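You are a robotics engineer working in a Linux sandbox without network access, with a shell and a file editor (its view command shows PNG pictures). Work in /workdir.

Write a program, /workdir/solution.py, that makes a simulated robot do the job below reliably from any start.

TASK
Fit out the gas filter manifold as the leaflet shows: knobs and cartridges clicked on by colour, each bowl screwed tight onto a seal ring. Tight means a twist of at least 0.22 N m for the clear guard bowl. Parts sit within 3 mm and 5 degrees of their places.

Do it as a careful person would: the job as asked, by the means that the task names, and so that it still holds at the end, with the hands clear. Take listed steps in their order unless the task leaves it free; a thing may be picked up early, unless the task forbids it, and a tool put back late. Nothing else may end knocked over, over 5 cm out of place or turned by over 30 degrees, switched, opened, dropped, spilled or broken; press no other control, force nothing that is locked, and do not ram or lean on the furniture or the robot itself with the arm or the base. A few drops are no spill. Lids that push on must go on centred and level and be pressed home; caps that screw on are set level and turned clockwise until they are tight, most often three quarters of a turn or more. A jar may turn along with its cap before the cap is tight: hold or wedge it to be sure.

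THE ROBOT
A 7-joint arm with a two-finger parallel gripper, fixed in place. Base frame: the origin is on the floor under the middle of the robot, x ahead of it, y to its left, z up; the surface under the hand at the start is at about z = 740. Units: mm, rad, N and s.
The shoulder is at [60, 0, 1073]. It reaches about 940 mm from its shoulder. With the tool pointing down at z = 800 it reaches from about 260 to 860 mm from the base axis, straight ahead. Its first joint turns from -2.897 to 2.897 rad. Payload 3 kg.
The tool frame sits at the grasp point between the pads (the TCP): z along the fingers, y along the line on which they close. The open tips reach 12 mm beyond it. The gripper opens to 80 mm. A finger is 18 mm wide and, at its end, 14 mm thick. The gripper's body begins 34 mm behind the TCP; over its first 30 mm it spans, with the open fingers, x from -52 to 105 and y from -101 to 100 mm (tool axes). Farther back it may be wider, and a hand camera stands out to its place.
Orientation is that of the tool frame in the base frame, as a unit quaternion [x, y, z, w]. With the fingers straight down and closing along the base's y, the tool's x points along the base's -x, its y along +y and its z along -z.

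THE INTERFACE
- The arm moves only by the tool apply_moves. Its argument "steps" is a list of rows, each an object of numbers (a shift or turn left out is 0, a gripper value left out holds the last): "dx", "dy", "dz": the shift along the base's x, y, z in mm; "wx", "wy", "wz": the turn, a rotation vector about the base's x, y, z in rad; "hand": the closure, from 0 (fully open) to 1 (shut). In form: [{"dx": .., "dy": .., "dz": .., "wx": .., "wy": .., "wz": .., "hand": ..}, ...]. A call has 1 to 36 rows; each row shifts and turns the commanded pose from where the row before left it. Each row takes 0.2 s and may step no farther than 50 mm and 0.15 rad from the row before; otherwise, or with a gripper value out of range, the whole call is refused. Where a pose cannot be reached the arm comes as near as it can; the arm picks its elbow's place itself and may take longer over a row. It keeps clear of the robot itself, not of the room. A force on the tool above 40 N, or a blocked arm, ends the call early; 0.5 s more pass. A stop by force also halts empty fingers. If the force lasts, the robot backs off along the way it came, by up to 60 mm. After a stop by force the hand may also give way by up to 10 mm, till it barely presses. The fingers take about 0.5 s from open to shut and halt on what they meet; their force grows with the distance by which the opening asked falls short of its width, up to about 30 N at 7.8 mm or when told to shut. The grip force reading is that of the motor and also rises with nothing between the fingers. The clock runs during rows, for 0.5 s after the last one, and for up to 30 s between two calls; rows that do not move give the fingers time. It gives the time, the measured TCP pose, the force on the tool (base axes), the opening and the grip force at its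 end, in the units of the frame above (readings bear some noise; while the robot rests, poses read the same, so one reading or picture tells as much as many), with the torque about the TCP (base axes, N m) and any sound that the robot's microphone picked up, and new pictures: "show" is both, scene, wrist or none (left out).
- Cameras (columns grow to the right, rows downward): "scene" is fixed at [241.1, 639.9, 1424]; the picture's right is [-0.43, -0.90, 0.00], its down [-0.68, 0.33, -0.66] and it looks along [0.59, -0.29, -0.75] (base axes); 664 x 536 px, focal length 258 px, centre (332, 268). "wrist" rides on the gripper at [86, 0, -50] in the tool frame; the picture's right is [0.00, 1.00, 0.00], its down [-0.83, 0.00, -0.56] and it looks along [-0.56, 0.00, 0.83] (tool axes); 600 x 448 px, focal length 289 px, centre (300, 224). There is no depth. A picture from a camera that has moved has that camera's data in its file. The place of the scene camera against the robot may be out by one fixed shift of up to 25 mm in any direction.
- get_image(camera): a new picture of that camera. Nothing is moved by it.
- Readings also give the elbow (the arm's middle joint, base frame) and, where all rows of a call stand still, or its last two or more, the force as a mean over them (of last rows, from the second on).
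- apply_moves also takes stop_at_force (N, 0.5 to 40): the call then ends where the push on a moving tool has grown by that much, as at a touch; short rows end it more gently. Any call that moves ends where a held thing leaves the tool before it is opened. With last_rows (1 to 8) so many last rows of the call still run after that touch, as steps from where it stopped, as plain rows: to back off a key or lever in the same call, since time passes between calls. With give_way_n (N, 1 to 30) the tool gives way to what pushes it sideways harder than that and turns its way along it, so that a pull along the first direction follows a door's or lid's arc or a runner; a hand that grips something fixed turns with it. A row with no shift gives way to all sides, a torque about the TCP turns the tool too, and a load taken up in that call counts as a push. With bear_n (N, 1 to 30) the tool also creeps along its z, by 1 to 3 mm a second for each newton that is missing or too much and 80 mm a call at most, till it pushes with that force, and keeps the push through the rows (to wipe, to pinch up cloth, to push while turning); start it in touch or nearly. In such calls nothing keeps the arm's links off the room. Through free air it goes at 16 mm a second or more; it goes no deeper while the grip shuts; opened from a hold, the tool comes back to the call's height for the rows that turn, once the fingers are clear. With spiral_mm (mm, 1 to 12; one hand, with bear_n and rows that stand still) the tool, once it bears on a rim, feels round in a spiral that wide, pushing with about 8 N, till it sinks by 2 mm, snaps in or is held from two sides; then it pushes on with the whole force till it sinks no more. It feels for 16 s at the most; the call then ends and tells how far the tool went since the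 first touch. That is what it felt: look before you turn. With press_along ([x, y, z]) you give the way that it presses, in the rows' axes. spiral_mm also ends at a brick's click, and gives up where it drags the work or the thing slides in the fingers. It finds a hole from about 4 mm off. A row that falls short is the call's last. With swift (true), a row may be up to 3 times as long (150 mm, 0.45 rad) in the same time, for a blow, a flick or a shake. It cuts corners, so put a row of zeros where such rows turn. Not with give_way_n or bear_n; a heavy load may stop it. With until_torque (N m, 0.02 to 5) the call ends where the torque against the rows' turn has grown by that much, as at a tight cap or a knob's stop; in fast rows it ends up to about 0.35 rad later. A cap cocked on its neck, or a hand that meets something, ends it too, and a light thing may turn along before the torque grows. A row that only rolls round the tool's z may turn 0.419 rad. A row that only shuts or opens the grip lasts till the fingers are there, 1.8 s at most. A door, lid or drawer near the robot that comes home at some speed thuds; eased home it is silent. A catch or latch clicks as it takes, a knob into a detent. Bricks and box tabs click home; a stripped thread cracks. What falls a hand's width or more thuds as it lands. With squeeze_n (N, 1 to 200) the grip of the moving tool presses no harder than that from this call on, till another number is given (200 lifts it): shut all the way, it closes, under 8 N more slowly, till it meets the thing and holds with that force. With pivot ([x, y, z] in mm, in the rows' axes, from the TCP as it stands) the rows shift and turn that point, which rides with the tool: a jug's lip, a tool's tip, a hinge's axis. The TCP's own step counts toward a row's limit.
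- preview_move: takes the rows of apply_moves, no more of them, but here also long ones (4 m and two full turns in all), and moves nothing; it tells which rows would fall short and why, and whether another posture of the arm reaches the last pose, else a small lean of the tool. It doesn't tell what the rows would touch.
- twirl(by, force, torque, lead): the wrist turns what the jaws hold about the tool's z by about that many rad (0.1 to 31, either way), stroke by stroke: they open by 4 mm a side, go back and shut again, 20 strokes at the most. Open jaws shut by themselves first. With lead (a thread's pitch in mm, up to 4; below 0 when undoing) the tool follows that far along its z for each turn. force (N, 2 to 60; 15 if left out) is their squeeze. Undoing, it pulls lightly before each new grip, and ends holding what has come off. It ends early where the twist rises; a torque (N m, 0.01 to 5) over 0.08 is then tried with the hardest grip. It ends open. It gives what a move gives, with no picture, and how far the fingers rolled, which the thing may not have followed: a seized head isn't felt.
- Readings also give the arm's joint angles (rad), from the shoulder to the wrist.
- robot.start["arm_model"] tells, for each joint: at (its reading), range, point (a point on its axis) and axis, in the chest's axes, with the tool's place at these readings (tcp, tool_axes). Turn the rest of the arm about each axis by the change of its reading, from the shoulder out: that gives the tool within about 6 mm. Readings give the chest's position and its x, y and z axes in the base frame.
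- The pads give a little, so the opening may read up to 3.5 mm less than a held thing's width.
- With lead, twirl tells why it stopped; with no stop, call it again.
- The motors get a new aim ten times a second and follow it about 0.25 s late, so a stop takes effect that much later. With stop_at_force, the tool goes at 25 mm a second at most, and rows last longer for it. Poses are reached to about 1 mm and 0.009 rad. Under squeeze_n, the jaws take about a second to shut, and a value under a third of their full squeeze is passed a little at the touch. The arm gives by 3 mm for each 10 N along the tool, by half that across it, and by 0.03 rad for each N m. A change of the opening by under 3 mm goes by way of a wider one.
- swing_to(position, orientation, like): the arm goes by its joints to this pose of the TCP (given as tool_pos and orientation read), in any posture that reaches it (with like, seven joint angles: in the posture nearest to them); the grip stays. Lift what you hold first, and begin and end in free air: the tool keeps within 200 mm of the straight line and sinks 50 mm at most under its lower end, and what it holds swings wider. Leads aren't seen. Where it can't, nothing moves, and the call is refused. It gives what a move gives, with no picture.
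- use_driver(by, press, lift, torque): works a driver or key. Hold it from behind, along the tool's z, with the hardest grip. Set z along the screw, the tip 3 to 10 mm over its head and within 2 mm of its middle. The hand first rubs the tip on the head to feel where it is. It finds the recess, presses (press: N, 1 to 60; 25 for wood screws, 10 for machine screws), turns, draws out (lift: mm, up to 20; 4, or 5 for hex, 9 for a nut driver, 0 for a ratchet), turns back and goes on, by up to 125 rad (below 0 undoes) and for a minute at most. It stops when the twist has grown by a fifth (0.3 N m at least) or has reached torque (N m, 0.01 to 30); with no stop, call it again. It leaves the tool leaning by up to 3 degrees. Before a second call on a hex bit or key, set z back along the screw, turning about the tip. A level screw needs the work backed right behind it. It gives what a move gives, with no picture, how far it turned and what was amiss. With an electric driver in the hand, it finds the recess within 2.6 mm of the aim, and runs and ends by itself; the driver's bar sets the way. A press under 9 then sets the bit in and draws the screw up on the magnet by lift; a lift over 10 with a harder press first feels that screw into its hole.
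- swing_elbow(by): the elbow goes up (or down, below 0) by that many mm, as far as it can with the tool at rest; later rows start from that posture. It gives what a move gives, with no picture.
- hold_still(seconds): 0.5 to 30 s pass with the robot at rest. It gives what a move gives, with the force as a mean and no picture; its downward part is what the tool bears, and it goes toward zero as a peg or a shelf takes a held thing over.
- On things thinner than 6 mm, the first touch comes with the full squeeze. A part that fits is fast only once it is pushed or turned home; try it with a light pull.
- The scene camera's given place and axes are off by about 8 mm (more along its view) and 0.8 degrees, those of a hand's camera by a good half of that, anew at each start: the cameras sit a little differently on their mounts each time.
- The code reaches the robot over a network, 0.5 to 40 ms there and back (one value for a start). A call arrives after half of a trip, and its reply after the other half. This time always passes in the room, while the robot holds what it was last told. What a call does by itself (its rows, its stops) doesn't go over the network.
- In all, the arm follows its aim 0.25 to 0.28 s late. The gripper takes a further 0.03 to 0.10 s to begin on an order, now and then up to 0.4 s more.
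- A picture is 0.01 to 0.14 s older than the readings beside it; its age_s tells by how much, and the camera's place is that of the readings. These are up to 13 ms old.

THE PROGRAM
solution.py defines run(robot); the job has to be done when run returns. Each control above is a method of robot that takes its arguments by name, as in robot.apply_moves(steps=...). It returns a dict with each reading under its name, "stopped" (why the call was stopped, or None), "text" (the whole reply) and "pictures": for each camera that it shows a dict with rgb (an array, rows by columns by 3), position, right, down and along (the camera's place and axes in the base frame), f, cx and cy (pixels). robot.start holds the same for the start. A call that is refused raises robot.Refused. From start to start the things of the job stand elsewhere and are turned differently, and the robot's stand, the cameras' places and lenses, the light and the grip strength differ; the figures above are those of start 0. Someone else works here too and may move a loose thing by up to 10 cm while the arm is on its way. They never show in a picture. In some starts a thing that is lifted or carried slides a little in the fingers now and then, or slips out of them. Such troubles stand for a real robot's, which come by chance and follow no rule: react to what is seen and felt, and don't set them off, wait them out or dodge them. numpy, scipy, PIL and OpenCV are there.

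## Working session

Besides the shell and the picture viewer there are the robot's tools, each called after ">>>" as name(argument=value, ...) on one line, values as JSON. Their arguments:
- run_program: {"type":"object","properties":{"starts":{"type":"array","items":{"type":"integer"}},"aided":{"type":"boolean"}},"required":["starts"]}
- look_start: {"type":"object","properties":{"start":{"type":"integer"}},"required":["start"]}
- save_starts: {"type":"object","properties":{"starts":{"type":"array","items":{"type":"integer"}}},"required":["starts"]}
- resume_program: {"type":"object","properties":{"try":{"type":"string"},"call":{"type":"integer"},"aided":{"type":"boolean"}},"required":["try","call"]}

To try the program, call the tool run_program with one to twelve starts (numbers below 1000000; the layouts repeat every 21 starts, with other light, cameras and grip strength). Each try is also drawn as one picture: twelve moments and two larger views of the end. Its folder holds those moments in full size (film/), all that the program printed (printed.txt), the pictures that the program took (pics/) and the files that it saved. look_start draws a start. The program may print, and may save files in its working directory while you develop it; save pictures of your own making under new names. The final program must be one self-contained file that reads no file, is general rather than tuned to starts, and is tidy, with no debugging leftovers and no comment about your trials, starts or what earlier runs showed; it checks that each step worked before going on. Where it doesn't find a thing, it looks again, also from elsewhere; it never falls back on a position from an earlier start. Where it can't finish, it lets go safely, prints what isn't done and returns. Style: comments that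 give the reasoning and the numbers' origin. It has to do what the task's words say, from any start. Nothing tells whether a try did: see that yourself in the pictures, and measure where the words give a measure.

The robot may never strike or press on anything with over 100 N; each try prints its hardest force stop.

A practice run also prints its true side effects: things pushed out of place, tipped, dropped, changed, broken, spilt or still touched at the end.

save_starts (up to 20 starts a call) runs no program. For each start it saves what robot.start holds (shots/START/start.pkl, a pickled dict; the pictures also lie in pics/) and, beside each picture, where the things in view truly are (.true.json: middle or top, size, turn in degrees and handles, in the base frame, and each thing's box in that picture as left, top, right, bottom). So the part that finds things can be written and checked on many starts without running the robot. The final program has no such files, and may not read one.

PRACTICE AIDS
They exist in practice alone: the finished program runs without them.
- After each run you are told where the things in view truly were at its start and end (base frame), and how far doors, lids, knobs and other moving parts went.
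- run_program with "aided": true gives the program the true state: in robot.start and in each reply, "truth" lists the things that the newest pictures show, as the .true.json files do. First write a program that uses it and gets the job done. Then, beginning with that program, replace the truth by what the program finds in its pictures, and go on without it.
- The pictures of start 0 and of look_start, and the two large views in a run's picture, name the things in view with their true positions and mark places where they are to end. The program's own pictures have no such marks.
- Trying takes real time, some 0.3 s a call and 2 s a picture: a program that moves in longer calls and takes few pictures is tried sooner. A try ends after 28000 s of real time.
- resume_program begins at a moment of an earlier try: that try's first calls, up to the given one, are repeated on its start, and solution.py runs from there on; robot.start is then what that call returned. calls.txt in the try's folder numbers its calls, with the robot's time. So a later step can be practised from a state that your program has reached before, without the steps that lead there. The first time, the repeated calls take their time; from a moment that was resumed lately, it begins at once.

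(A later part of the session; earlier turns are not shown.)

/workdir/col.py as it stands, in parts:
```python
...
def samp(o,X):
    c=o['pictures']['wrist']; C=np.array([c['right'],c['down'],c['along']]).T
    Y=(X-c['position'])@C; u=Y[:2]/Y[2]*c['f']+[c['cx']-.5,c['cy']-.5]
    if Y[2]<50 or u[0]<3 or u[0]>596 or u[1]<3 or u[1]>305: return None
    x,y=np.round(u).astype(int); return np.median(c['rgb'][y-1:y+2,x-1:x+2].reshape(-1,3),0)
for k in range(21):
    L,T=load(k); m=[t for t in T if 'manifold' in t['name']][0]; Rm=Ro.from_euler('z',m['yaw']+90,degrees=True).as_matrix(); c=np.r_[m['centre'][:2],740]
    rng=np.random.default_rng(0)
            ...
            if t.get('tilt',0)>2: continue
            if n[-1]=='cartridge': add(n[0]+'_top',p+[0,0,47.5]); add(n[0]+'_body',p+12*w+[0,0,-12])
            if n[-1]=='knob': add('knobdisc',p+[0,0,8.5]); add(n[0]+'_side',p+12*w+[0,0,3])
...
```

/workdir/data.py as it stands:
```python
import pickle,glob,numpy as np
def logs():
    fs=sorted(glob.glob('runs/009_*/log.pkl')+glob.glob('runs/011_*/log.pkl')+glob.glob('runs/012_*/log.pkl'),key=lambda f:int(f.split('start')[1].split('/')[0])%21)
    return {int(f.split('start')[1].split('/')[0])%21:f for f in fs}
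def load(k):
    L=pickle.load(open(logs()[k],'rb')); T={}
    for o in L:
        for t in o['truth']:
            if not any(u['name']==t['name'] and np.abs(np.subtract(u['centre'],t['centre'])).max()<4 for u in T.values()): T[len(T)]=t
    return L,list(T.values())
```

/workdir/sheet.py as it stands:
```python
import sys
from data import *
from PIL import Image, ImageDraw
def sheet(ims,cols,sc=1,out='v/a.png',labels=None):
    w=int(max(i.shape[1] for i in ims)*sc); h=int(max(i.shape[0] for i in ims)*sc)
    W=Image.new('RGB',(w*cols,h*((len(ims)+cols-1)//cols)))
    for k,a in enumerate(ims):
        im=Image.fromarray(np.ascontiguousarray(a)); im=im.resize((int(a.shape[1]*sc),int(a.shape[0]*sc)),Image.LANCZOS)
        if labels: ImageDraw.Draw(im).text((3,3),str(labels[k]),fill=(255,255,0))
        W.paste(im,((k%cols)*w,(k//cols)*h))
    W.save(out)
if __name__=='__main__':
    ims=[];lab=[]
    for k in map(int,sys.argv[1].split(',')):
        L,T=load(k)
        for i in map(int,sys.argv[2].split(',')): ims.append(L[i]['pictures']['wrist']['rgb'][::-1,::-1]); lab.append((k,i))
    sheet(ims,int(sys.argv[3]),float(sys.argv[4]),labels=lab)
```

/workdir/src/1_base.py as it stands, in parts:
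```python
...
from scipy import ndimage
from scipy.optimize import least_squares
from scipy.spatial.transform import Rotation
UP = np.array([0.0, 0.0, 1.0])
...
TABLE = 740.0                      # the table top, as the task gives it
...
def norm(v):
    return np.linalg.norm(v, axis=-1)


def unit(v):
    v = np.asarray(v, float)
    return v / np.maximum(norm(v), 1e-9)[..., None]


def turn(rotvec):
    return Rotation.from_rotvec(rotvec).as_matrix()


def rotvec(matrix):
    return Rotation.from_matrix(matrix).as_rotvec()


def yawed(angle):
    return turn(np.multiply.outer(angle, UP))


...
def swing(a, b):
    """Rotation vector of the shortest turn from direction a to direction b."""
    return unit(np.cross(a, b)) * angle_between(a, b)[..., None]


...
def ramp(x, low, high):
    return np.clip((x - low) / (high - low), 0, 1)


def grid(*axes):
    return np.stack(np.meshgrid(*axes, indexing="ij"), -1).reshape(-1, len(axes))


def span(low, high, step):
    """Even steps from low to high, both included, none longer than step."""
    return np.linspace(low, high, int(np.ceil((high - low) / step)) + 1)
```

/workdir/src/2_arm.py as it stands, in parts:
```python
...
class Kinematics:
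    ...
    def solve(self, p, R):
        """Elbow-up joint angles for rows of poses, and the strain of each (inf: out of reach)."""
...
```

View /workdir/v/a.png

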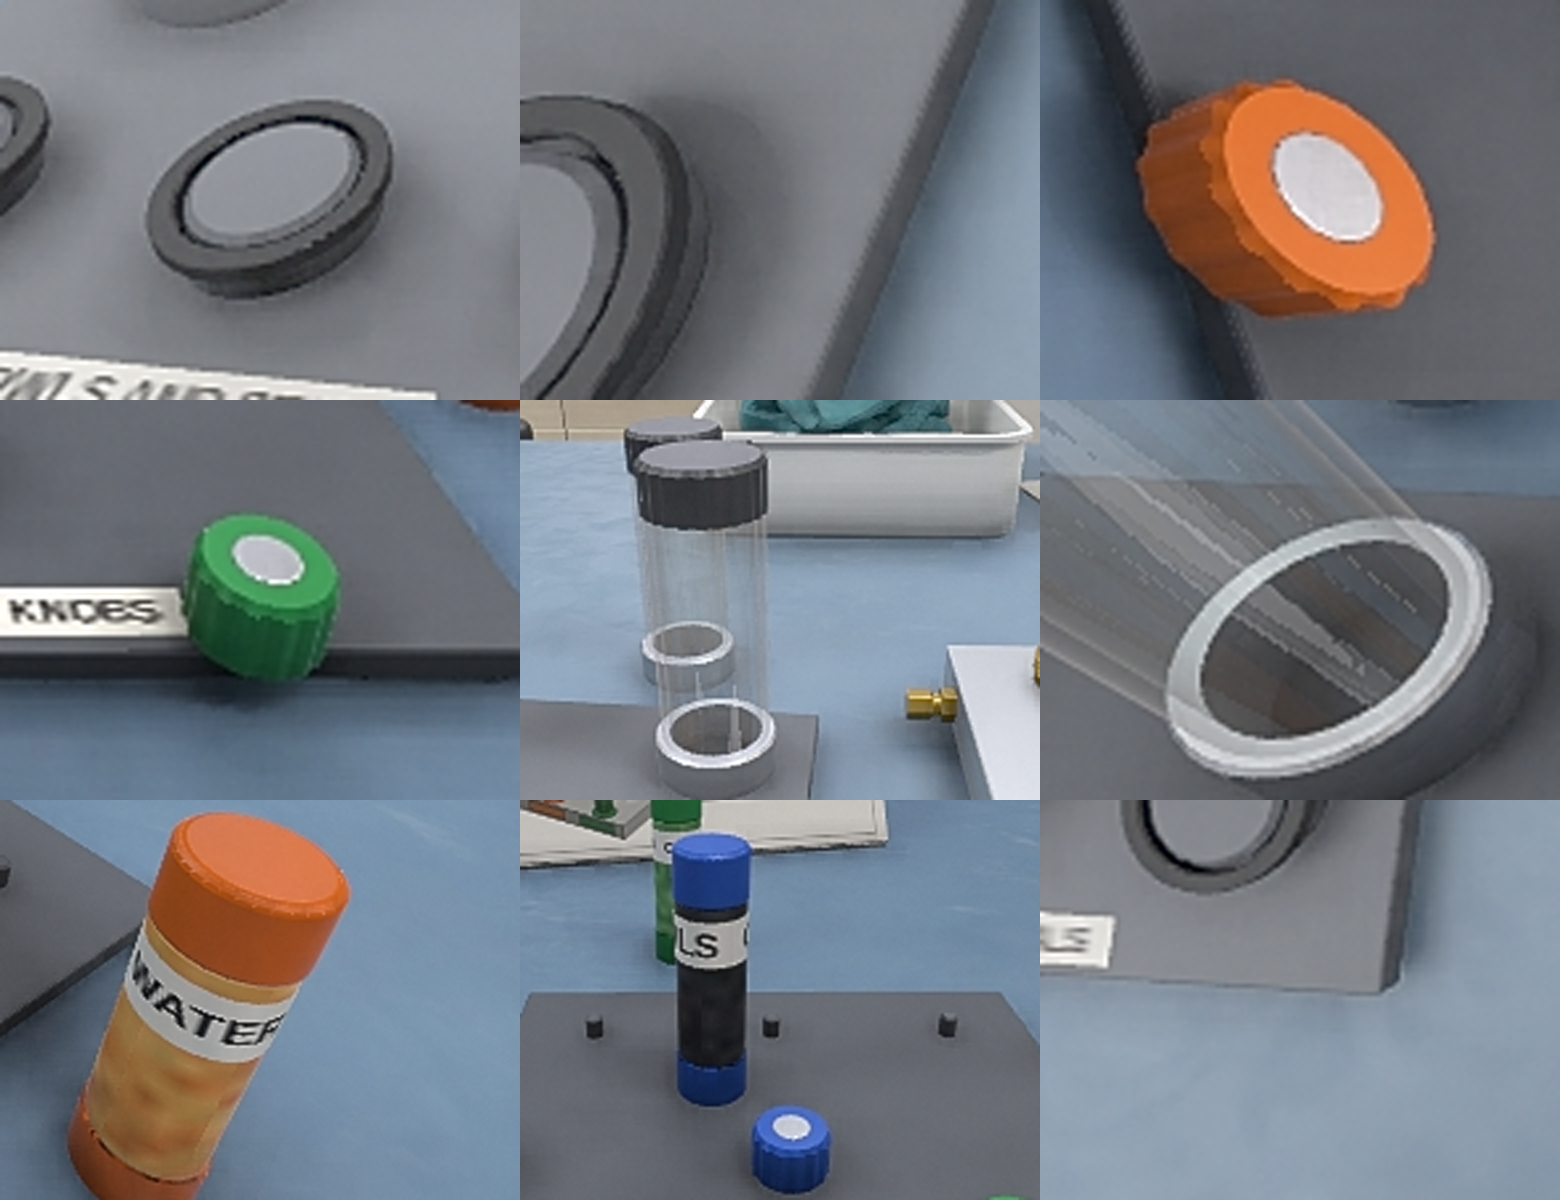

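```bash
cd /workdir; cat > src/3_view.py <<'E'
# ---------------------------------------------------------------------------
# Pictures of the hand camera
# ---------------------------------------------------------------------------

SHADES = ("green", "orange", "blue", "brass", "white", "black", "grey")
FULL = 40  # grey levels of a shade map that make one clear edge


def finger_boxes(opening):
    """Low and high corners of the fingers in the tool frame; they thicken toward the palm."""
    inner = opening / 2
    boxes = [((-9.5, inner, -4), (9.5, inner + 14.5, 12.3)),
             ((-10.5, inner, -16), (10.5, inner + 22, -4)),
             ((-11, inner, -34), (11, inner + 28, -16))]
    return boxes + [((low[0], -high[1], low[2]), (high[0], -low[1], high[2])) for low, high in boxes]


def shade_maps(rgb):
    """How much each pixel looks like each of SHADES, and how much like the bare table."""
    level = np.log(cv2.GaussianBlur(rgb, (0, 0), 0.6) + 8)
    red, blue, light = level[..., 0] - level[..., 1], level[..., 2] - level[..., 1], level.mean(2)
    # The blue table is the reference for colour cast and exposure. Against white
    # it reads 0.18 less red and 0.125 more blue than green, in log units.
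    table = (red > -0.4) & (red < -0.05) & (blue - red > 0.12) & (np.abs(blue - 0.13) < 0.15) & (light > 4.3)
    if table.mean() > 0.03:
        red, blue = red - np.median(red[table]) - 0.18, blue - np.median(blue[table]) + 0.125
        light = light - np.median(light[table])
    else:
        light = light - np.median(light)
    green = ramp(-np.maximum(red, blue), 0.08, 0.35)
    orange = ramp(red, 0.25, 0.55)  # brass reads 0.22, the orange parts 0.6
    navy = ramp(blue, 0.25, 0.5)
    brass = ramp(-blue, 0.25, 0.7) * (1 - orange) * (1 - green)
    plain = 1 - ramp(np.maximum(np.abs(red), np.abs(blue)), 0.28, 0.45)
    grey = plain * ramp(blue - red, 0.24, 0.12)
    # Relative to the table, the boards read -0.25 in light and black plastic -0.6 or less.
    white = plain * (np.clip(light + 0.8, 0, 1.3) / 0.3 + 0.7 * grey)
    black = plain * (np.clip(0.2 - light, 0, 1.4) / 0.35 + 0.7 * grey)
    maps = np.stack([1.5 * green, 1.5 * orange, 1.5 * navy, 1.5 * brass, white, black, 1.2 * grey])
    bare = plain * ramp(blue - red, 0.15, 0.23) * (light > -0.8)
    return (maps * FULL).astype(np.uint8), (bare * 255).astype(np.uint8)


class View:
    """One picture, with the camera's pose corrected by its mounting error."""

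    def __init__(self, picture, arm, mount):
        self.rgb = np.array(picture["rgb"], np.uint8)
        self.maps, self.bare = shade_maps(self.rgb.astype(np.float32))
        self.f = picture["f"]
        self.centre = np.array([picture["cx"], picture["cy"]]) - 0.5  # pixel centres are whole numbers
        self.given_eye = np.array(picture["position"], float)
        self.given_axes = Rotation.from_matrix(np.array([picture[k] for k in ("right", "down", "along")]).T).as_matrix()
        self.fingers = [arm.p + grid(*zip(*box)) @ arm.R.T for box in finger_boxes(arm.width)]
        self.remount(mount)

    def remount(self, mount):
        """mount: shift and rotation vector of the camera, in its own axes."""
        self.eye = self.given_eye + self.given_axes @ mount[:3]
        self.axes = self.given_axes @ turn(mount[3:])
        hidden = np.ones(self.bare.shape, np.uint8)
        hidden[1:-1, 1:-1] = 0
        for corners in self.fingers:
            cv2.fillConvexPoly(hidden, cv2.convexHull(np.int32(np.round(self.project(corners)))), 1)
        self.open = cv2.dilate(hidden, np.ones((5, 5), np.uint8)) == 0

    def project(self, points):
        local = (points - self.eye) @ self.axes
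        return self.f * local[..., :2] / np.maximum(local[..., 2:], 1e-3) + self.centre

    def pixels(self, points):
        """Row and column of each point; those outside land on the masked border."""
        rows, columns = self.open.shape
        column, row = np.moveaxis(np.clip(self.project(points) + 0.5, 0, [columns - 1, rows - 1]).astype(int), -1, 0)
        return row, column

    def sees(self, points):
        return self.open[self.pixels(points)]

    def on_plane(self, image, plan, height):
        """The image laid onto a level plane, in the cells of a Plan."""
        camera = np.array([[self.f, 0, self.centre[0]], [0, self.f, self.centre[1]], [0, 0, 1]])
        corner = np.r_[plan.corner, height] - self.eye
        warp = camera @ self.axes.T @ np.c_[[0, plan.cell, 0], [plan.cell, 0, 0], corner]
        laid = cv2.warpPerspective(image, warp, (plan.size, plan.size), flags=cv2.INTER_LINEAR | cv2.WARP_INVERSE_MAP)
        cells = np.arange(plan.size)
        laid[np.add.outer(cells * warp[2, 1], cells * warp[2, 0]) + warp[2, 2] < 1] = 0  # behind the camera
        return laid

    def contrast(self, points, normals, shades, reach):
        """How clearly each outline point parts its shade from the surroundings, and which are in sight."""
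        inner, outer = self.pixels(points - reach * normals), self.pixels(points + reach * normals)
        step = self.maps[(shades, *inner)].astype(np.float32) - self.maps[(shades, *outer)]
        return np.clip(step / FULL, -0.3, 1), self.open[inner] & self.open[outer]

    def edges(self, points, normals, shades, reach):
        """Offset in mm of the likeliest edge along each normal, its weight, and the pixels per mm."""
        steps = np.arange(-reach - 2, reach + 2.01, 0.5)
        middle = self.project(points)
        stride = self.project(points + normals) - middle
        scale = np.maximum(norm(stride), 1e-6)
        line = (middle[:, None] + (stride / scale[:, None])[:, None] * steps[:, None]).astype(np.float32)

        def read(image):
            return cv2.remap(image, line, None, cv2.INTER_LINEAR).astype(np.float32)

        def slope(values):
            return ndimage.gaussian_filter1d(values, 1.4, axis=1, order=1, mode="nearest") * 2

        change = norm(slope(read(self.rgb)))
        shade = np.choose(shades[:, None], [read(layer) for layer in self.maps])
        fitting = ramp(-slope(shade), 0, 0.25 * FULL) + 0.05
        peak = (change >= np.roll(change, 1, 1)) & (change >= np.roll(change, -1, 1)) & (np.abs(steps) <= reach)
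        merit = peak * np.sqrt(change) * fitting * np.exp(-(steps / reach) ** 2)
        best, each = merit.argmax(1).clip(1, len(steps) - 2), np.arange(len(points))
        before, at, after = (change[each, best + k] for k in (-1, 0, 1))
        offset = steps[best] + 0.25 * np.clip((after - before) / np.maximum(2 * at - before - after, 1e-6), -2, 2)
        in_sight = read(self.open.view(np.uint8))[each, best] > 0
        weight = in_sight * peak[each, best] * ramp(at, 2, 12) * np.minimum(fitting[each, best] * 2, 1)
        return offset / scale, weight, scale


class Plan:
    """A square grid over the table; rows run along x and columns along y."""

    def __init__(self, centre, reach, cell):
        self.cell, self.size = cell, int(2 * reach / cell)
        self.corner = centre[:2] - reach

    def cells(self, points):
        index = np.clip((points[..., :2] - self.corner) / self.cell + 0.5, 0, self.size - 1).astype(int)
        return index[..., 0], index[..., 1]

    def points(self, cells):
        return self.corner + cells * self.cell

    def disc(self, radius):
        side = 2 * int(round(radius / self.cell)) + 1
        return cv2.getStructuringElement(cv2.MORPH_ELLIPSE, (side, side))


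E
cat > src/4_shapes.py <<'E'
# ---------------------------------------------------------------------------
# The things, as measured in close pictures and with the fingers
# ---------------------------------------------------------------------------

STATIONS = {"green": -88.0, "orange": 0.0, "blue": 88.0}  # along the manifold's y
STEM_ROW, PORT_ROW = -36.0, 24.0                          # along its x, away from the robot
DECK = 26.0                                               # the height of its body


class Shape:
    """The edges by which a thing shows in a picture, and the solids that it fills.

    Its frame stands in the middle of its underside. Each edge point lies on a level circle,
    at an angle that may depend on where the eye is: so one list gives the outline of a
    drum from any side. A straight edge is a row of circles without radius.
    """

    def __init__(self, kind, colour=None):
        self.kind, self.colour = kind, colour
        self.marks, self.drums, self.slabs = [], [], []

    def mark(self, shade, centre, radius, angle, spread=0, follows=0, upright=0, axial=0, face=0, sign=1):
        """Edge points at angle + spread * (angle to the silhouette) + follows * (angle to the eye).

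        upright: the edge runs along the axis. axial: it bounds the shade at its top (1) or
        bottom (-1). face: it shows from above (1) or below (-1) only. sign -1: the shade lies outside.
        """
        columns = (*centre, radius, angle, spread, follows, upright, axial, face, sign, SHADES.index(shade))
        self.marks = np.array([*self.marks, *np.stack(np.broadcast_arrays(*np.atleast_1d(*columns)), 1)])

    def circle(self, shade, height, radius, count, at=(0, 0), **options):
        self.mark(shade, (*at, height), radius, np.arange(count) * 2 * np.pi / count, **options)

    def band(self, shade, low, high, radius, count, free=(), at=(0, 0)):
        """The outline of a drum; free lists its ends (-1, 1) that no other drum covers."""
        along = (np.arange(count) + 0.5) / count * 2 - 1
        for end, height in ((-1, low), (1, high)):
            self.mark(shade, (*at, height), radius, 0, along, follows=1, axial=end, face=-end * (end in free))
            if end in free:
                self.mark(shade, (*at, height), radius, np.pi * (1 + along), -along, follows=1, face=end)
        for height in span(low, high, 6)[1:-1]:
            self.mark(shade, (*at, height), radius, 0, [-1, 1], follows=1, upright=1)

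    def rectangle(self, shade, height, half_x, half_y):
        for side in (0, 1):
            sign, along = 1 - 2 * side, np.linspace(-0.92, 0.92, 12)
            self.mark(shade, (sign * half_x, along * half_y, height), 0, side * np.pi)
            self.mark(shade, (along[::2] * half_x, sign * half_y, height), 0, sign * np.pi / 2)
        self.slabs.append((0, half_x, half_y, height))

    def outline(self, p, R, eye):
        """For rows of poses: edge points, their outward normals square to the sight, and which show."""
        centres = self.marks[:, :3]
        radius, angle, spread, follows, upright, axial, face, sign, _ = self.marks[:, 3:].T
        to_eye = np.einsum("kj,kji->ki", eye - p, R)[:, None] - centres
        distance = np.maximum(norm(to_eye[..., :2]), 1e-6)
        angle = (angle + spread * np.arccos(np.minimum(radius / distance, 1))
                 + follows * np.arctan2(to_eye[..., 1], to_eye[..., 0]))
        cos, sin, zero = np.cos(angle), np.sin(angle), np.zeros_like(angle)
        radial = np.stack([cos, sin, zero], -1)
        tangent = np.where(upright[:, None] > 0, UP, np.stack([-sin, cos, zero], -1))
        normals = unit(np.cross(tangent, to_eye - radius[:, None] * radial))
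        outward = np.where(axial != 0, axial * normals[..., 2], sign * np.sum(normals * radial, -1))
        shown = (face * to_eye[..., 2] >= 0) & ((distance > 1.3 * radius) | (upright + np.abs(axial) == 0))
        back = R.transpose(0, 2, 1)
        return p[:, None] + (centres + radius[:, None] * radial) @ back, np.sign(outward)[..., None] * normals @ back, shown

    @property
    def shades(self):
        return self.marks[:, -1].astype(int)

    def round(self, length, radius):
        """Declares the shape a part: one drum round its axis."""
        self.length, self.radius = length, radius
        self.drums.append((0, 0, 0, length, radius))
        return self


def knob(colour):
    shape = Shape("knob", colour)
    shape.band(colour, 0, 16.5, 12, 9, free=(-1, 1))
    shape.circle("white", 17, 6, 12, face=1)
    return shape.round(17, 12.5)


def cartridge(colour):
    shape = Shape("cartridge", colour)
    shape.band(colour, 0, 16, 13, 7, free=(-1,))
    shape.band(colour, 78, 95, 13, 7, free=(1,))
    shape.band("white", 56, 73, 12.4, 5)
    return shape.round(95, 13)


def ring():
    shape = Shape("ring")
    shape.band("black", 0, 4, 21.5, 12, free=(-1, 1))
    shape.circle("black", 4, 17, 20, face=1, sign=-1)
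    shape.circle("black", 0, 17, 20, face=-1, sign=-1)
    return shape.round(4, 21.5)


def bowl():
    """The tube is all but invisible; the black cap and the metal collar are not."""
    shape = Shape("bowl")
    shape.band("black", 101, 119, 21, 12, free=(-1, 1))
    shape.band("grey", 0, 14, 22.5, 6, free=(-1, 1))
    for height, face in ((14, 1), (0, -1)):
        shape.circle("white", height, 22, 10, face=face)
        shape.circle("white", height, 17.3, 10, face=face, sign=-1)
    return shape.round(119, 22.5)


def manifold():
    shape = Shape("manifold")
    shape.rectangle("white", DECK, 57.5, 140)
    shape.slabs.append((PORT_ROW, 9, 165, 22))  # the gas fittings at its ends
    for colour, y in STATIONS.items():
        shape.circle(colour, DECK + 0.3, 17.8, 24, at=(STEM_ROW, y))
        shape.band("brass", DECK, DECK + 12, 16.4, 6, free=(-1, 1), at=(PORT_ROW, y))
        shape.drums += [(STEM_ROW, y, DECK, DECK + 6, 8), (STEM_ROW, y, DECK, DECK + 16, 3),
                        (PORT_ROW, y, DECK, DECK + 12, 16.4), (PORT_ROW, y, DECK, DECK + 22, 4)]
    return shape


def board(row, radius, height):
    """A board with three studs in a row: cartridge pegs or ring pedestals."""
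    shape = Shape("board")
    shape.rectangle("grey", 10, 85, 110)
    shape.drums += [(row, y, 10, height, radius) for y in (-74, 0, 74)]
    return shape


class Thing:
    """A shape at the pose where it is believed to be."""

    def __init__(self, shape, p, R):
        self.shape, self.p, self.R = shape, p, R
        self.fitted = False

    def __str__(self):
        return " ".join(filter(None, (self.shape.colour, self.shape.kind)))

    @property
    def axis(self):
        return self.R[:, 2]

    @property
    def middle(self):
        return self.at(0, 0, self.shape.length / 2)

    def at(self, x, y, z):
        return self.p + self.R @ [x, y, z]

    def covers(self, points, margin):
        """Which points lie in a part, or within the margin of it."""
        local = (points - self.p) @ self.R
        return ((norm(local[..., :2]) < self.shape.radius + margin)
                & (np.abs(local[..., 2] - self.shape.length / 2) < self.shape.length / 2 + margin))

    def hides(self, points, eye):
        """Which points lie behind a part, seen from the eye."""
        rays = unit(points - eye)
        nearest = rays @ (self.middle - eye)
        depths = nearest[:, None] + span(-1, 1, 0.1) * np.hypot(self.shape.length / 2, self.shape.radius)
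        in_front = depths < norm(points - eye)[:, None]
        return (self.covers(eye + rays[:, None] * depths[..., None], 1.5) & in_front).any(1)


def lowest(shape, p, axis):
    """Height of a part's lowest point, for rows of poses."""
    rise = axis[..., 2]
    return p[..., 2] + np.minimum(rise, 0) * shape.length - shape.radius * np.sqrt(np.maximum(1 - rise ** 2, 0))


E
cat > src/5_find.py <<'E'
# ---------------------------------------------------------------------------
# Finding things in pictures: seeds, then a coarse search, then a fit to the edges
# ---------------------------------------------------------------------------

def likeness(shape, p, R, views, reach, others=()):
    """Mean edge contrast of rows of poses: near 1 for a plain sight of the thing, 0 for none."""
    total, seen, shown_in_all = np.zeros((3, len(p)))
    for view in views:
        points, normals, shown = shape.outline(p, R, view.eye)
        contrast, in_sight = view.contrast(points, normals, shape.shades, reach)
        shown_in_all += shown.sum(1)
        for other in others:
            in_sight = in_sight & ~other.hides(points[0], view.eye)
        total += np.sum(contrast * shown * in_sight, 1)
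        seen += np.sum(shown * in_sight, 1)
    return total / np.maximum(seen, 0.5 * shown_in_all + 1e-6)  # a glimpse of a corner proves little


def seeds(views, shade, plan, heights, size, allowed):
    """Points that look like the shade from all sides, as blobs of about that size; the best first."""
    # Black begins above the boards' grey; the colours are full at 1.5.
    low, high = (2.2, 3.2) if shade == "black" else (0.1, 1.0)
    total, count = np.zeros((2, len(heights), plan.size, plan.size), np.float32)
    for view in views:
        image = np.float32(np.dstack([ramp(view.maps[SHADES.index(shade)] / FULL, low, high) * view.open, view.open]))
        for layer, height in enumerate(heights):
            laid = view.on_plane(image, plan, height)
            total[layer] += laid[..., 0]
            count[layer] += laid[..., 1]
    agreed = (total / np.maximum(count, min(3, len(views)))) ** 2
    blur = size / plan.cell / 4
    blobs = ndimage.gaussian_filter(agreed, blur) - ndimage.gaussian_filter(agreed, (blur, 3 * blur, 3 * blur))
    cells = np.argwhere((blobs == ndimage.maximum_filter(blobs, 5)) & (blobs > 0.02))
    cells = cells[np.argsort(-blobs[tuple(cells.T)])]
    points = np.c_[plan.points(cells[:, 1:]), heights[cells[:, 0]]]
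    return points[allowed(points)]


def climb(score, p, R, pivot, spread, random):
    """Improves rows of poses by breeding the best. spread: mm and rad, each about the base's axes."""
    for size in (1, 0.8, 0.6, 0.45, 0.3, 0.2, 0):
        scores = score(p, R, max(2.0, 4.5 * size))
        best = np.argsort(-scores)[:10]
        if size == 0:
            return scores[best[0]], p[best[0]], R[best[0]]
        parents = np.repeat(best, 9)
        step = random.normal(size=(len(parents), 6)) * spread * size
        step[::9] = 0
        centres = p[parents] + R[parents] @ pivot + step[:, :3]
        R = turn(step[:, 3:]) @ R[parents]
        p = centres - R @ pivot


def part_poses(shape, seed, random):
    """Poses in which a part could rest with its coloured or black piece at the seed."""
    axes = np.r_[[UP, -UP], yawed(np.arange(0, 2 * np.pi, 0.1))[:, 0], unit(random.normal(size=(120, 3)))]
    axes = axes if shape.kind != "ring" else axes[axes[:, 2] > 0.5]
    anchors = {"cartridge": (8, 40, 87), "bowl": (110,)}.get(shape.kind, (shape.length / 2,))
    p = np.concatenate([seed - anchor * axes for anchor in anchors])
    axes = np.tile(axes, (len(anchors), 1))
    sunk = TABLE - lowest(shape, p, axes)
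    p[:, 2] += np.maximum(sunk, 0)
    resting = (sunk < 12) & (sunk > -55)  # nothing to rest on is higher than the manifold's nipples
    return p[resting], turn(swing(UP + [1e-6, 0, 0], axes[resting]))


def search_part(shape, seed, views, random):
    """The best pose of a part near a seed, with its likeness."""
    views = sorted((view for view in views if view.sees(seed)), key=lambda view: norm(view.eye - seed))[:6]
    p, R = part_poses(shape, seed, random)
    if len(views) < 2 or not len(p):
        return 0, None

    def score(p, R, reach):
        return likeness(shape, p, R, views, reach) * (lowest(shape, p, R[:, :, 2]) > TABLE - 4)

    tilt = min(8 / shape.length, 0.2)
    value, p, R = climb(score, p, R, UP * shape.length / 2, [4, 4, 4, tilt, tilt, tilt], random)
    return value, Thing(shape, p, R)


def leeway(shift, twist, axes=np.eye(3)):
    """How far a pose may be out along and about three axes, as the columns of a 6 x 6 matrix."""
    return np.kron(np.eye(2), axes) * np.r_[np.broadcast_to(shift, 3), np.broadcast_to(twist, 3)]


def fit(thing, views, freedom, others=(), pivot=np.zeros(3), reaches=(4, 3, 2, 2, 2), mount=None):
    """Moves a thing within its leeway till its outline lies on the edges in the pictures.

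    Given a mount, the camera's mounting error is solved for as well and written into it.
    Returns, for each view, the share of the outline that found an edge within a pixel.
    """
    start, R, shape = thing.at(*pivot), thing.R, thing.shape
    if mount is not None:
        freedom = block_diag(freedom, leeway(8, 0.015))  # the task's figures for a camera's error
    x = np.zeros(freedom.shape[1])
    for reach in reaches:
        rows, misses, weights, shares = [], [], [], []
        for view in views:
            points, normals, shown = (a[0] for a in shape.outline(thing.p[None], thing.R[None], view.eye))
            shown &= view.sees(points)
            for other in others:
                shown &= ~other.hides(points, view.eye)
            offset, weight, scale = view.edges(points, normals, shape.shades, reach)
            row = np.c_[normals, np.cross(points - thing.at(*pivot), normals)]
            if mount is not None:
                row = np.c_[row, -normals @ view.axes, -np.cross(points - view.eye, normals) @ view.axes]
            rows.append(row @ freedom * scale[:, None])
            misses.append(offset * scale)
            weights.append(weight * shown)
            shares.append(np.sum((weights[-1] > 0.2) & (np.abs(misses[-1]) < 1)) / max(shown.sum(), 12))
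        rows, misses, weights = map(np.concatenate, (rows, misses, weights))
        step, trust = np.zeros_like(x), weights
        for _ in range(4):  # edges count as good to half a pixel; stray ones fade out
            weighted = rows.T * trust / 0.5 ** 2
            step = np.linalg.solve(weighted @ rows + np.eye(len(x)), weighted @ misses - x)
            trust = weights / (1 + ((misses - rows @ step) / (0.25 * reach)) ** 2)
        x = x + step
        change = freedom @ x
        thing.R = turn(change[3:6]) @ R
        thing.p = start + change[:3] - thing.R @ pivot
        if mount is not None:
            mount += (freedom @ step)[6:]
            for view in views:
                view.remount(mount)
    return np.array(shares)


def search_manifold(view, random):
    """The manifold in one picture, from any of its coloured discs, with its likeness."""
    shape, plan = manifold(), Plan(view.eye, 700, 4)
    yaws, found = yawed(np.arange(0, 2 * np.pi, 0.04)), [(0, None)]
    for colour, y in STATIONS.items():
        for seed in seeds([view], colour, plan, np.array([TABLE + DECK]), 36, view.sees)[:4]:
            # The height stays free, since the camera's place is not yet known well.
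            value, p, R = climb(lambda p, R, reach: likeness(shape, p, R, [view], reach),
                                seed - yaws @ [STEM_ROW, y, DECK], yaws, UP * DECK, [3, 3, 4, 0, 0, 0.02], random)
            found.append((value, Thing(shape, p, R)))
    return max(found, key=lambda pair: pair[0])


E
sed -i 's/^from scipy.optimize import least_squares/from scipy.linalg import block_diag/' src/1_base.py
cat > lib.py <<'E'
# dev: loads src into one namespace
import glob
exec(compile(''.join(open(f).read() for f in sorted(glob.glob('/workdir/src/[0-9]*.py'))),'/workdir/_all.py','exec'))
open('/workdir/_all.py','w').write(''.join(open(f).read() for f in sorted(glob.glob('/workdir/src/[0-9]*.py'))))
from data import logs,load
from sheet import sheet
import time,sys,pickle
np.set_printoptions(precision=2,suppress=True,linewidth=200)
class FakeArm:
    def __init__(s,o): s.p=np.array(o['tool_pos'],float); s.R=Rotation.from_quat(o['orientation']).as_matrix(); s.width=o['gripper_width']
def mkview(o,mount): return View(o['pictures']['wrist'],FakeArm(o),mount)
def overlay(view,things,zoom=1,centre=None,half=None):
    im=view.rgb.copy(); im[~view.open]=im[~view.open]//2+np.uint8([60,0,60])
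    x0=y0=0
    if centre is not None:
        c=view.project(centre); x0=int(np.clip(c[0]-half,0,600-2*half)); y0=int(np.clip(c[1]-half,0,448-2*half)); im=im[y0:y0+2*half,x0:x0+2*half]
    im=cv2.resize(im,None,fx=zoom,fy=zoom,interpolation=cv2.INTER_CUBIC)
    for t in things:
        P,N,S=t.shape.outline(t.p[None],t.R[None],view.eye)
        for u in view.project(P[0][S[0]]):
            u=(u-[x0,y0]+.5)*zoom-.5
            if abs(u).max()<5000: cv2.circle(im,tuple(np.int32(np.round(u*16))),int(16*(0.7 if zoom<2 else 1.3)),(255,255,0) if t.shape.kind!='manifold' else (255,0,255),-1,cv2.LINE_AA,4)
    return im[::-1,::-1]
E
cat > t_cal.py <<'E'
from lib import *
out={}
for k in map(int,sys.argv[1:]) if sys.argv[1:] else range(21):
    L,T=load(k); mount=np.zeros(6); rng=np.random.default_rng(0); t0=time.time()
    m=[t for t in T if 'manifold' in t['name']][0]
    V=[mkview(o,mount) for o in L]
    first=[search_manifold(v,rng) for v in V[:-13]]
    s=' '.join(f"{v:.2f}/{norm(t.p[:2]-m['centre'][:2]) if t else -1:.0f}" for v,t in first)
    v,M=search_manifold(V[-13],rng); M.p[2]=TABLE
    C=V[-13:-8]
    sh=fit(M,C,leeway([20,20,0],[0,0,.05]),reaches=(12,9,6,4,3,2,2,2),mount=mount)
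    print(k,s,f'| {v:.2f}',M.p[:2]-m['centre'][:2],round(np.degrees(rotvec(M.R)[2])-m['yaw']-90,2),mount*[1,1,1,1e3,1e3,1e3],sh,round(time.time()-t0,1))
    out[k]=(mount,M.p,M.R)
if not sys.argv[1:]: pickle.dump(out,open('cal.pkl','wb'))
E
python3 t_cal.py
```

```text
0 0.74/5 | 0.79 [0.16 0.19] -0.19 [-0.46  1.19  3.26  1.98 -1.93  0.3 ] [0.77 0.79 0.73 0.75 0.79] 3.9
1 0.90/7 | 0.88 [0.28 0.32] -0.5 [ 0.42 -0.76 -8.53 -1.86 -5.49  9.65] [0.83 0.83 0.83 0.83 0.82] 4.2
2 0.74/3 | 0.81 [-0.18  0.16] 0.44 [-2.37 -1.72 -8.14 -4.27  3.97 -8.05] [0.81 0.75 0.81 0.82 0.79] 3.9
3 0.83/7 | 0.88 [ 0.32 -0.22] -0.66 [ 4.22  3.49  3.8   0.91  1.58 10.02] [0.82 0.82 0.86 0.85 0.83] 3.9
4 0.66/6 | 0.76 [0.51 0.  ] -0.61 [ 1.27 -0.52 -2.36 -0.25 -3.15  9.69] [0.81 0.69 0.82 0.83 0.81] 3.8
5 0.28/446 0.90/1 | 0.85 [-0.04  0.88] 0.05 [ 4.86  2.34  8.04  8.33 -1.82  0.07] [0.82 0.8  0.79 0.85 0.81] 4.1
6 0.82/3 | 0.89 [-0.26 -0.41] 0.13 [ 2.31  0.77 -4.11 -0.29 -1.41 -4.49] [0.83 0.76 0.83 0.82 0.81] 3.3
7 0.31/235 0.82/6 | 0.85 [ 0.19 -0.07] -0.43 [-2.79  2.23 -8.36  2.76 -2.97 16.63] [0.83 0.81 0.85 0.85 0.84] 4.5
8 0.85/2 | 0.88 [0.2  0.39] 0.41 [ 1.85 -2.69  0.73 -1.81 -3.    0.74] [0.85 0.79 0.85 0.83 0.76] 3.5
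9 0.74/6 | 0.84 [0.42 0.54] 0.37 [ 1.89  2.42 -2.93  4.53 -1.1  -1.58] [0.82 0.82 0.83 0.85 0.81] 3.2
10 0.73/1 0.82/5 0.76/1 | 0.84 [-0.49  0.2 ] 0.61 [-0.04  1.84  4.26 -3.99  5.96 -7.04] [0.8  0.78 0.83 0.84 0.81] 5.7
11 0.67/3 | 0.80 [0.12 0.33] -0.14 [ 3.12  4.41  6.37  3.79 -1.66  0.53] [0.79 0.79 0.84 0.83 0.8 ] 3.1
12 0.26/404 | 0.83 [0.19 0.22] 0.17 [-6.11 -1.91  1.94 -1.05  3.92 -2.  ] [0.81 0.81 0.83 0.81 0.81] 3.1
13 0.70/3 | 0.82 [0.4  0.44] 0.44 [ 3.28  3.19  3.68  3.04 -3.97 -9.43] [0.81 0.83 0.82 0.83 0.82] 3.9
14 0.89/3 | 0.84 [-0.25 -0.38] 0.11 [ 1.65 -0.55  9.95  4.73  4.63 -6.35] [0.81 0.79 0.83 0.85 0.79] 3.9
15 0.26/447 0.82/8 | 0.82 [0.23 0.05] -0.18 [ 0.13  1.46 -3.22 11.25  5.9  -2.16] [0.83 0.81 0.86 0.83 0.82] 5.7
16 0.70/7 | 0.87 [-0.04  0.66] 0.25 [-3.21  1.77 -3.45  2.46 -2.5  -9.55] [0.85 0.8  0.83 0.83 0.8 ] 3.5
17 0.65/7 | 0.83 [-0.48 -0.44] -0.09 [-2.77 -3.16 -5.94  2.07  1.43 19.77] [0.82 0.8  0.83 0.83 0.83] 3.0
18 0.86/4 | 0.90 [-0.31 -0.07] -0.44 [-5.69 -1.54 -8.16 -8.66  0.3  12.84] [0.85 0.82 0.89 0.84 0.83] 2.8
19 0.72/6 | 0.90 [0.01 0.74] 0.32 [ 2.39  8.09  4.   -6.62  3.18 -7.  ] [0.83 0.81 0.84 0.85 0.79] 3.1
20 0.51/3 0.83/3 | 0.86 [0.12 0.23] 0.19 [-1.88  0.42 -0.37  4.83  3.26 -3.54] [0.83 0.79 0.83 0.8  0.81] 3.8
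```

```bash
cd /workdir; cat > src/6_scene.py <<'E'
# ---------------------------------------------------------------------------
# What is where on the table
# ---------------------------------------------------------------------------

def distance_to(mask, plan):
    return cv2.distanceTransform(np.uint8(~mask), cv2.DIST_L2, 5) * plan.cell


class Scene:
    """The manifold, the boards and the parts, and a height map of all that the hand could hit."""

    def __init__(self, manifold_, random):
        self.manifold, self.random = manifold_, random
        self.plan = Plan(manifold_.p, 760, 2)
        self.boards, self.parts = [], []

    def map_table(self, views):
        """Finds the boards, the table's extent, and whatever else stands on it."""
        plan = self.plan
        bare = np.sort([view.on_plane(view.bare * view.open, plan, TABLE) for view in views], 0)
        bare = ndimage.binary_opening(bare[-1] / 2 + bare[-2] / 2 > 110, plan.disc(4))
        patches, _ = ndimage.label(bare)
        bare = patches == 1 + np.argmax(np.bincount(patches[bare] - 1))
        hull = cv2.convexHull(np.argwhere(bare)[:, ::-1].astype(np.int32))
        self.table = cv2.fillConvexPoly(np.zeros(bare.shape, np.uint8), hull, 1) > 0
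        self.boards = self.find_boards(views, self.table & ~bare)
        known = self.relief([self.manifold, *self.boards]) > TABLE
        # Anything wider than a part is a heap: the leaflet, a tub. A heap is taken as 85 mm
        # high at its edge (a tub's wall) and as steep as the leaflet, up to the leaflet's top.
        strange = self.table & ~bare & (distance_to(known, plan) > 6)
        heaps = distance_to(distance_to(~strange, plan) > 32, plan) < 34
        self.into_heap = distance_to(self.table & ~heaps, plan) * heaps
        self.heaps = TABLE + heaps * np.minimum(85 + 2 * self.into_heap, 275)
        self.bare = bare

    def find_boards(self, views, covered):
        """The two wide, dark patches; the one beyond the manifold's blue end carries the rings."""
        plan = self.plan
        dark, count = sum(view.on_plane(np.float32(np.dstack([
            (view.maps[SHADES.index("black")] > FULL * 1.2) & view.open, view.open])), plan, TABLE + 10)
            for view in views).transpose(2, 0, 1)
        patch = cv2.blur(np.float32(covered & (dark > 0.5 * count)), (int(170 / plan.cell),) * 2)
        shape, boards = board(0, 0, 0), []
        while len(boards) < 2 and patch.max() > 0.4:
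            cell = np.unravel_index(cv2.GaussianBlur(patch, (0, 0), 10).argmax(), patch.shape)
            patch[norm(np.indices(patch.shape).T - cell).T * plan.cell < 220] = 0
            seed = np.r_[plan.points(np.array(cell)), TABLE]
            near = sorted(views, key=lambda view: norm(view.eye - seed))[:5]
            R = np.tile(yawed(span(-1.5, 1.5, 0.06)) @ self.manifold.R, (12, 1, 1))
            p = seed + self.random.normal(size=(len(R), 3)) * [8, 8, 0]
            value, p, R = climb(lambda p, R, reach: likeness(shape, p, R, near, 2 * reach),
                                p, R, np.zeros(3), [8, 8, 0, 0, 0, 0.05], self.random)
            with_rings = (p - self.manifold.p) @ self.manifold.R[:, 1] > 0
            boards.append(Thing(board(-38, 19.5, 22) if with_rings else board(42, 3, 19), p, R))
            fit(boards[-1], near, leeway([5, 5, 0], [0, 0, 0.03]))
        return boards

    def find_parts(self, shape, count, views):
        """Adds up to so many loose parts of a shape, the plainest first."""
        def allowed(points):
            cells = self.plan.cells(points)
            free = self.table[cells] & (self.into_heap[cells] < 25)
            return free & ~np.any([part.covers(points, 5) for part in self.parts], 0)

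        plan = Plan(self.manifold.p, 700, 5)
        size = {"ring": 44, "bowl": 30}.get(shape.kind, 20)
        heights = TABLE + np.arange(2, 140 if shape.length > 50 else 70, plan.cell)
        found = []
        for seed in seeds(views, shape.colour or "black", plan, heights, size, allowed)[:count + 7]:
            if not any(part.covers(seed, 5) for value, part in found if value > 0.5):
                found.append(search_part(shape, seed, views, self.random))
        self.debug = found
        for value, part in sorted(found, key=lambda pair: -pair[0]):
            if count and value > 0.25 and allowed(part.middle):
                near = [view for view in views if view.sees(part.middle)]
                fit(part, near, leeway(3, min(0.2, 6 / shape.length)), self.parts, UP * shape.length / 2)
                part.value = value
                self.parts.append(part)
                count -= 1

    def relief(self, things):
        """Height map of the things."""
        heights = np.full((self.plan.size,) * 2, TABLE, np.float32)
        for thing in things:
            for x, half_x, half_y, top in thing.shape.slabs:
                points = grid(x + span(-half_x, half_x, 1.3), span(-half_y, half_y, 1.3), [top])
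                points = thing.p + points @ thing.R.T
                np.maximum.at(heights, self.plan.cells(points), points[:, 2])
            for x, y, low, high, radius in thing.shape.drums:
                points = thing.p + ([x, y, 0] + drum_skin(low, high, radius, 1.3)) @ thing.R.T
                np.maximum.at(heights, self.plan.cells(points), points[:, 2])
        return heights


E
python3 - <<'E'
s=open('/workdir/src/4_shapes.py').read()
s=s.replace('''def lowest(shape''','''def drum_skin(low, high, radius, step):
    """Points on the side and the ends of an upright drum."""
    angle, height = grid(span(0, 2 * np.pi, step / max(radius, 1)), span(low, high, step)).T
    ends = grid(span(-radius, radius, step), span(-radius, radius, step), [low, high])
    return np.r_[np.c_[radius * np.cos(angle), radius * np.sin(angle), height], ends[norm(ends[:, :2]) < radius]]


def lowest(shape''')
open('/workdir/src/4_shapes.py','w').write(s)
E
cat > t_ground.py <<'E'
from lib import *
cal=pickle.load(open('cal.pkl','rb')); ims=[]
for k in map(int,sys.argv[1:]) if sys.argv[1:] else range(21):
    L,T=load(k); mount,p,R=cal[k]; rng=np.random.default_rng(0); t0=time.time()
    V=[mkview(o,mount) for o in L[-13:]]
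    S=Scene(Thing(manifold(),p,R),rng); t0=time.time(); S.map_table(V)
    for b in S.boards:
        t=min([t for t in T if 'board' in t['name']],key=lambda t:norm(b.p[:2]-t['centre'][:2]))
        print(k,t['name'],b.p[:2]-t['centre'][:2],round(np.degrees(rotvec(b.R)[2])-t['yaw']-90,1),end=' | ')
    print(round(time.time()-t0,1))
    H=np.maximum(S.relief([S.manifold,*S.boards]),S.heaps)-TABLE
    im=np.dstack([np.clip(H*4,0,255),S.bare*120+S.table*40,np.clip(H,0,255)]).astype(np.uint8)
    im=cv2.warpAffine(im,cv2.getRotationMatrix2D((380,380),-np.degrees(rotvec(R)[2]),1),(760,760))
    ims.append(im[::-1,::-1][60:560])
sheet(ims,5,0.5)
E
python3 t_ground.py
```

```text
0 bowl board [-0.5   0.23] 0.8 | 0 cartridge board [0.24 0.08] -0.0 | 1.3
1 bowl board [0.34 1.64] -0.3 | 1 cartridge board [0.66 0.81] -0.6 | 0.9
2 bowl board [-0.28  0.04] 0.9 | 2 cartridge board [0.61 0.94] 0.3 | 0.9
3 bowl board [0.52 0.5 ] -0.4 | 3 cartridge board [0.75 0.04] -0.6 | 1.0
4 bowl board [1.29 0.69] -0.8 | 4 cartridge board [1.43 1.63] -0.3 | 1.0
5 bowl board [0.03 1.42] 0.1 | 5 cartridge board [0.45 0.76] 0.3 | 1.3
6 bowl board [-0.27 -0.13] -0.3 | 6 cartridge board [ 0.18 -0.62] 0.1 | 1.1
7 bowl board [0.71 0.45] 0.2 | 7 cartridge board [0.88 2.6 ] -0.5 | 1.0
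8 bowl board [-0.11 -0.58] 0.6 | 8 cartridge board [0.91 0.64] 0.5 | 0.9
9 bowl board [-0.77 -0.35] 0.3 | 9 cartridge board [-0.07  0.36] 0.6 | 1.3
10 bowl board [-1.6  0.3] 0.7 | 10 cartridge board [-0.65 -0.04] 0.4 | 1.3
11 bowl board [0.28 0.5 ] 0.4 | 11 cartridge board [0.22 0.89] -0.2 | 1.3
12 bowl board [-1.6  -0.08] 0.3 | 12 cartridge board [-0.54 -1.25] 0.2 | 1.2
13 bowl board [-0.67  1.13] 0.6 | 13 cartridge board [ 0.62 -0.31] 0.7 | 1.2
14 bowl board [-0.01  0.  ] -0.5 | 14 cartridge board [-0.77 -0.31] 0.1 | 1.2
15 bowl board [0.55 0.28] -0.6 | 15 cartridge board [ 0.3  -0.38] -0.1 | 1.2
16 bowl board [0.18 0.91] 0.1 | 16 cartridge board [0.14 0.49] 0.7 | 1.3
17 bowl board [-0.43 -0.09] -0.4 | 17 cartridge board [ 0.28 -1.47] -0.5 | 1.1
18 bowl board [-0.27  1.03] 0.3 | 18 cartridge board [-0.09  0.32] -0.7 | 0.9
19 bowl board [-0.18 -0.58] -0.1 | 19 cartridge board [-0.23 -0.14] 0.6 | 0.9
20 bowl board [-0.78  0.13] 0.2 | 20 cartridge board [0.21 0.02] 0.1 | 1.3
```

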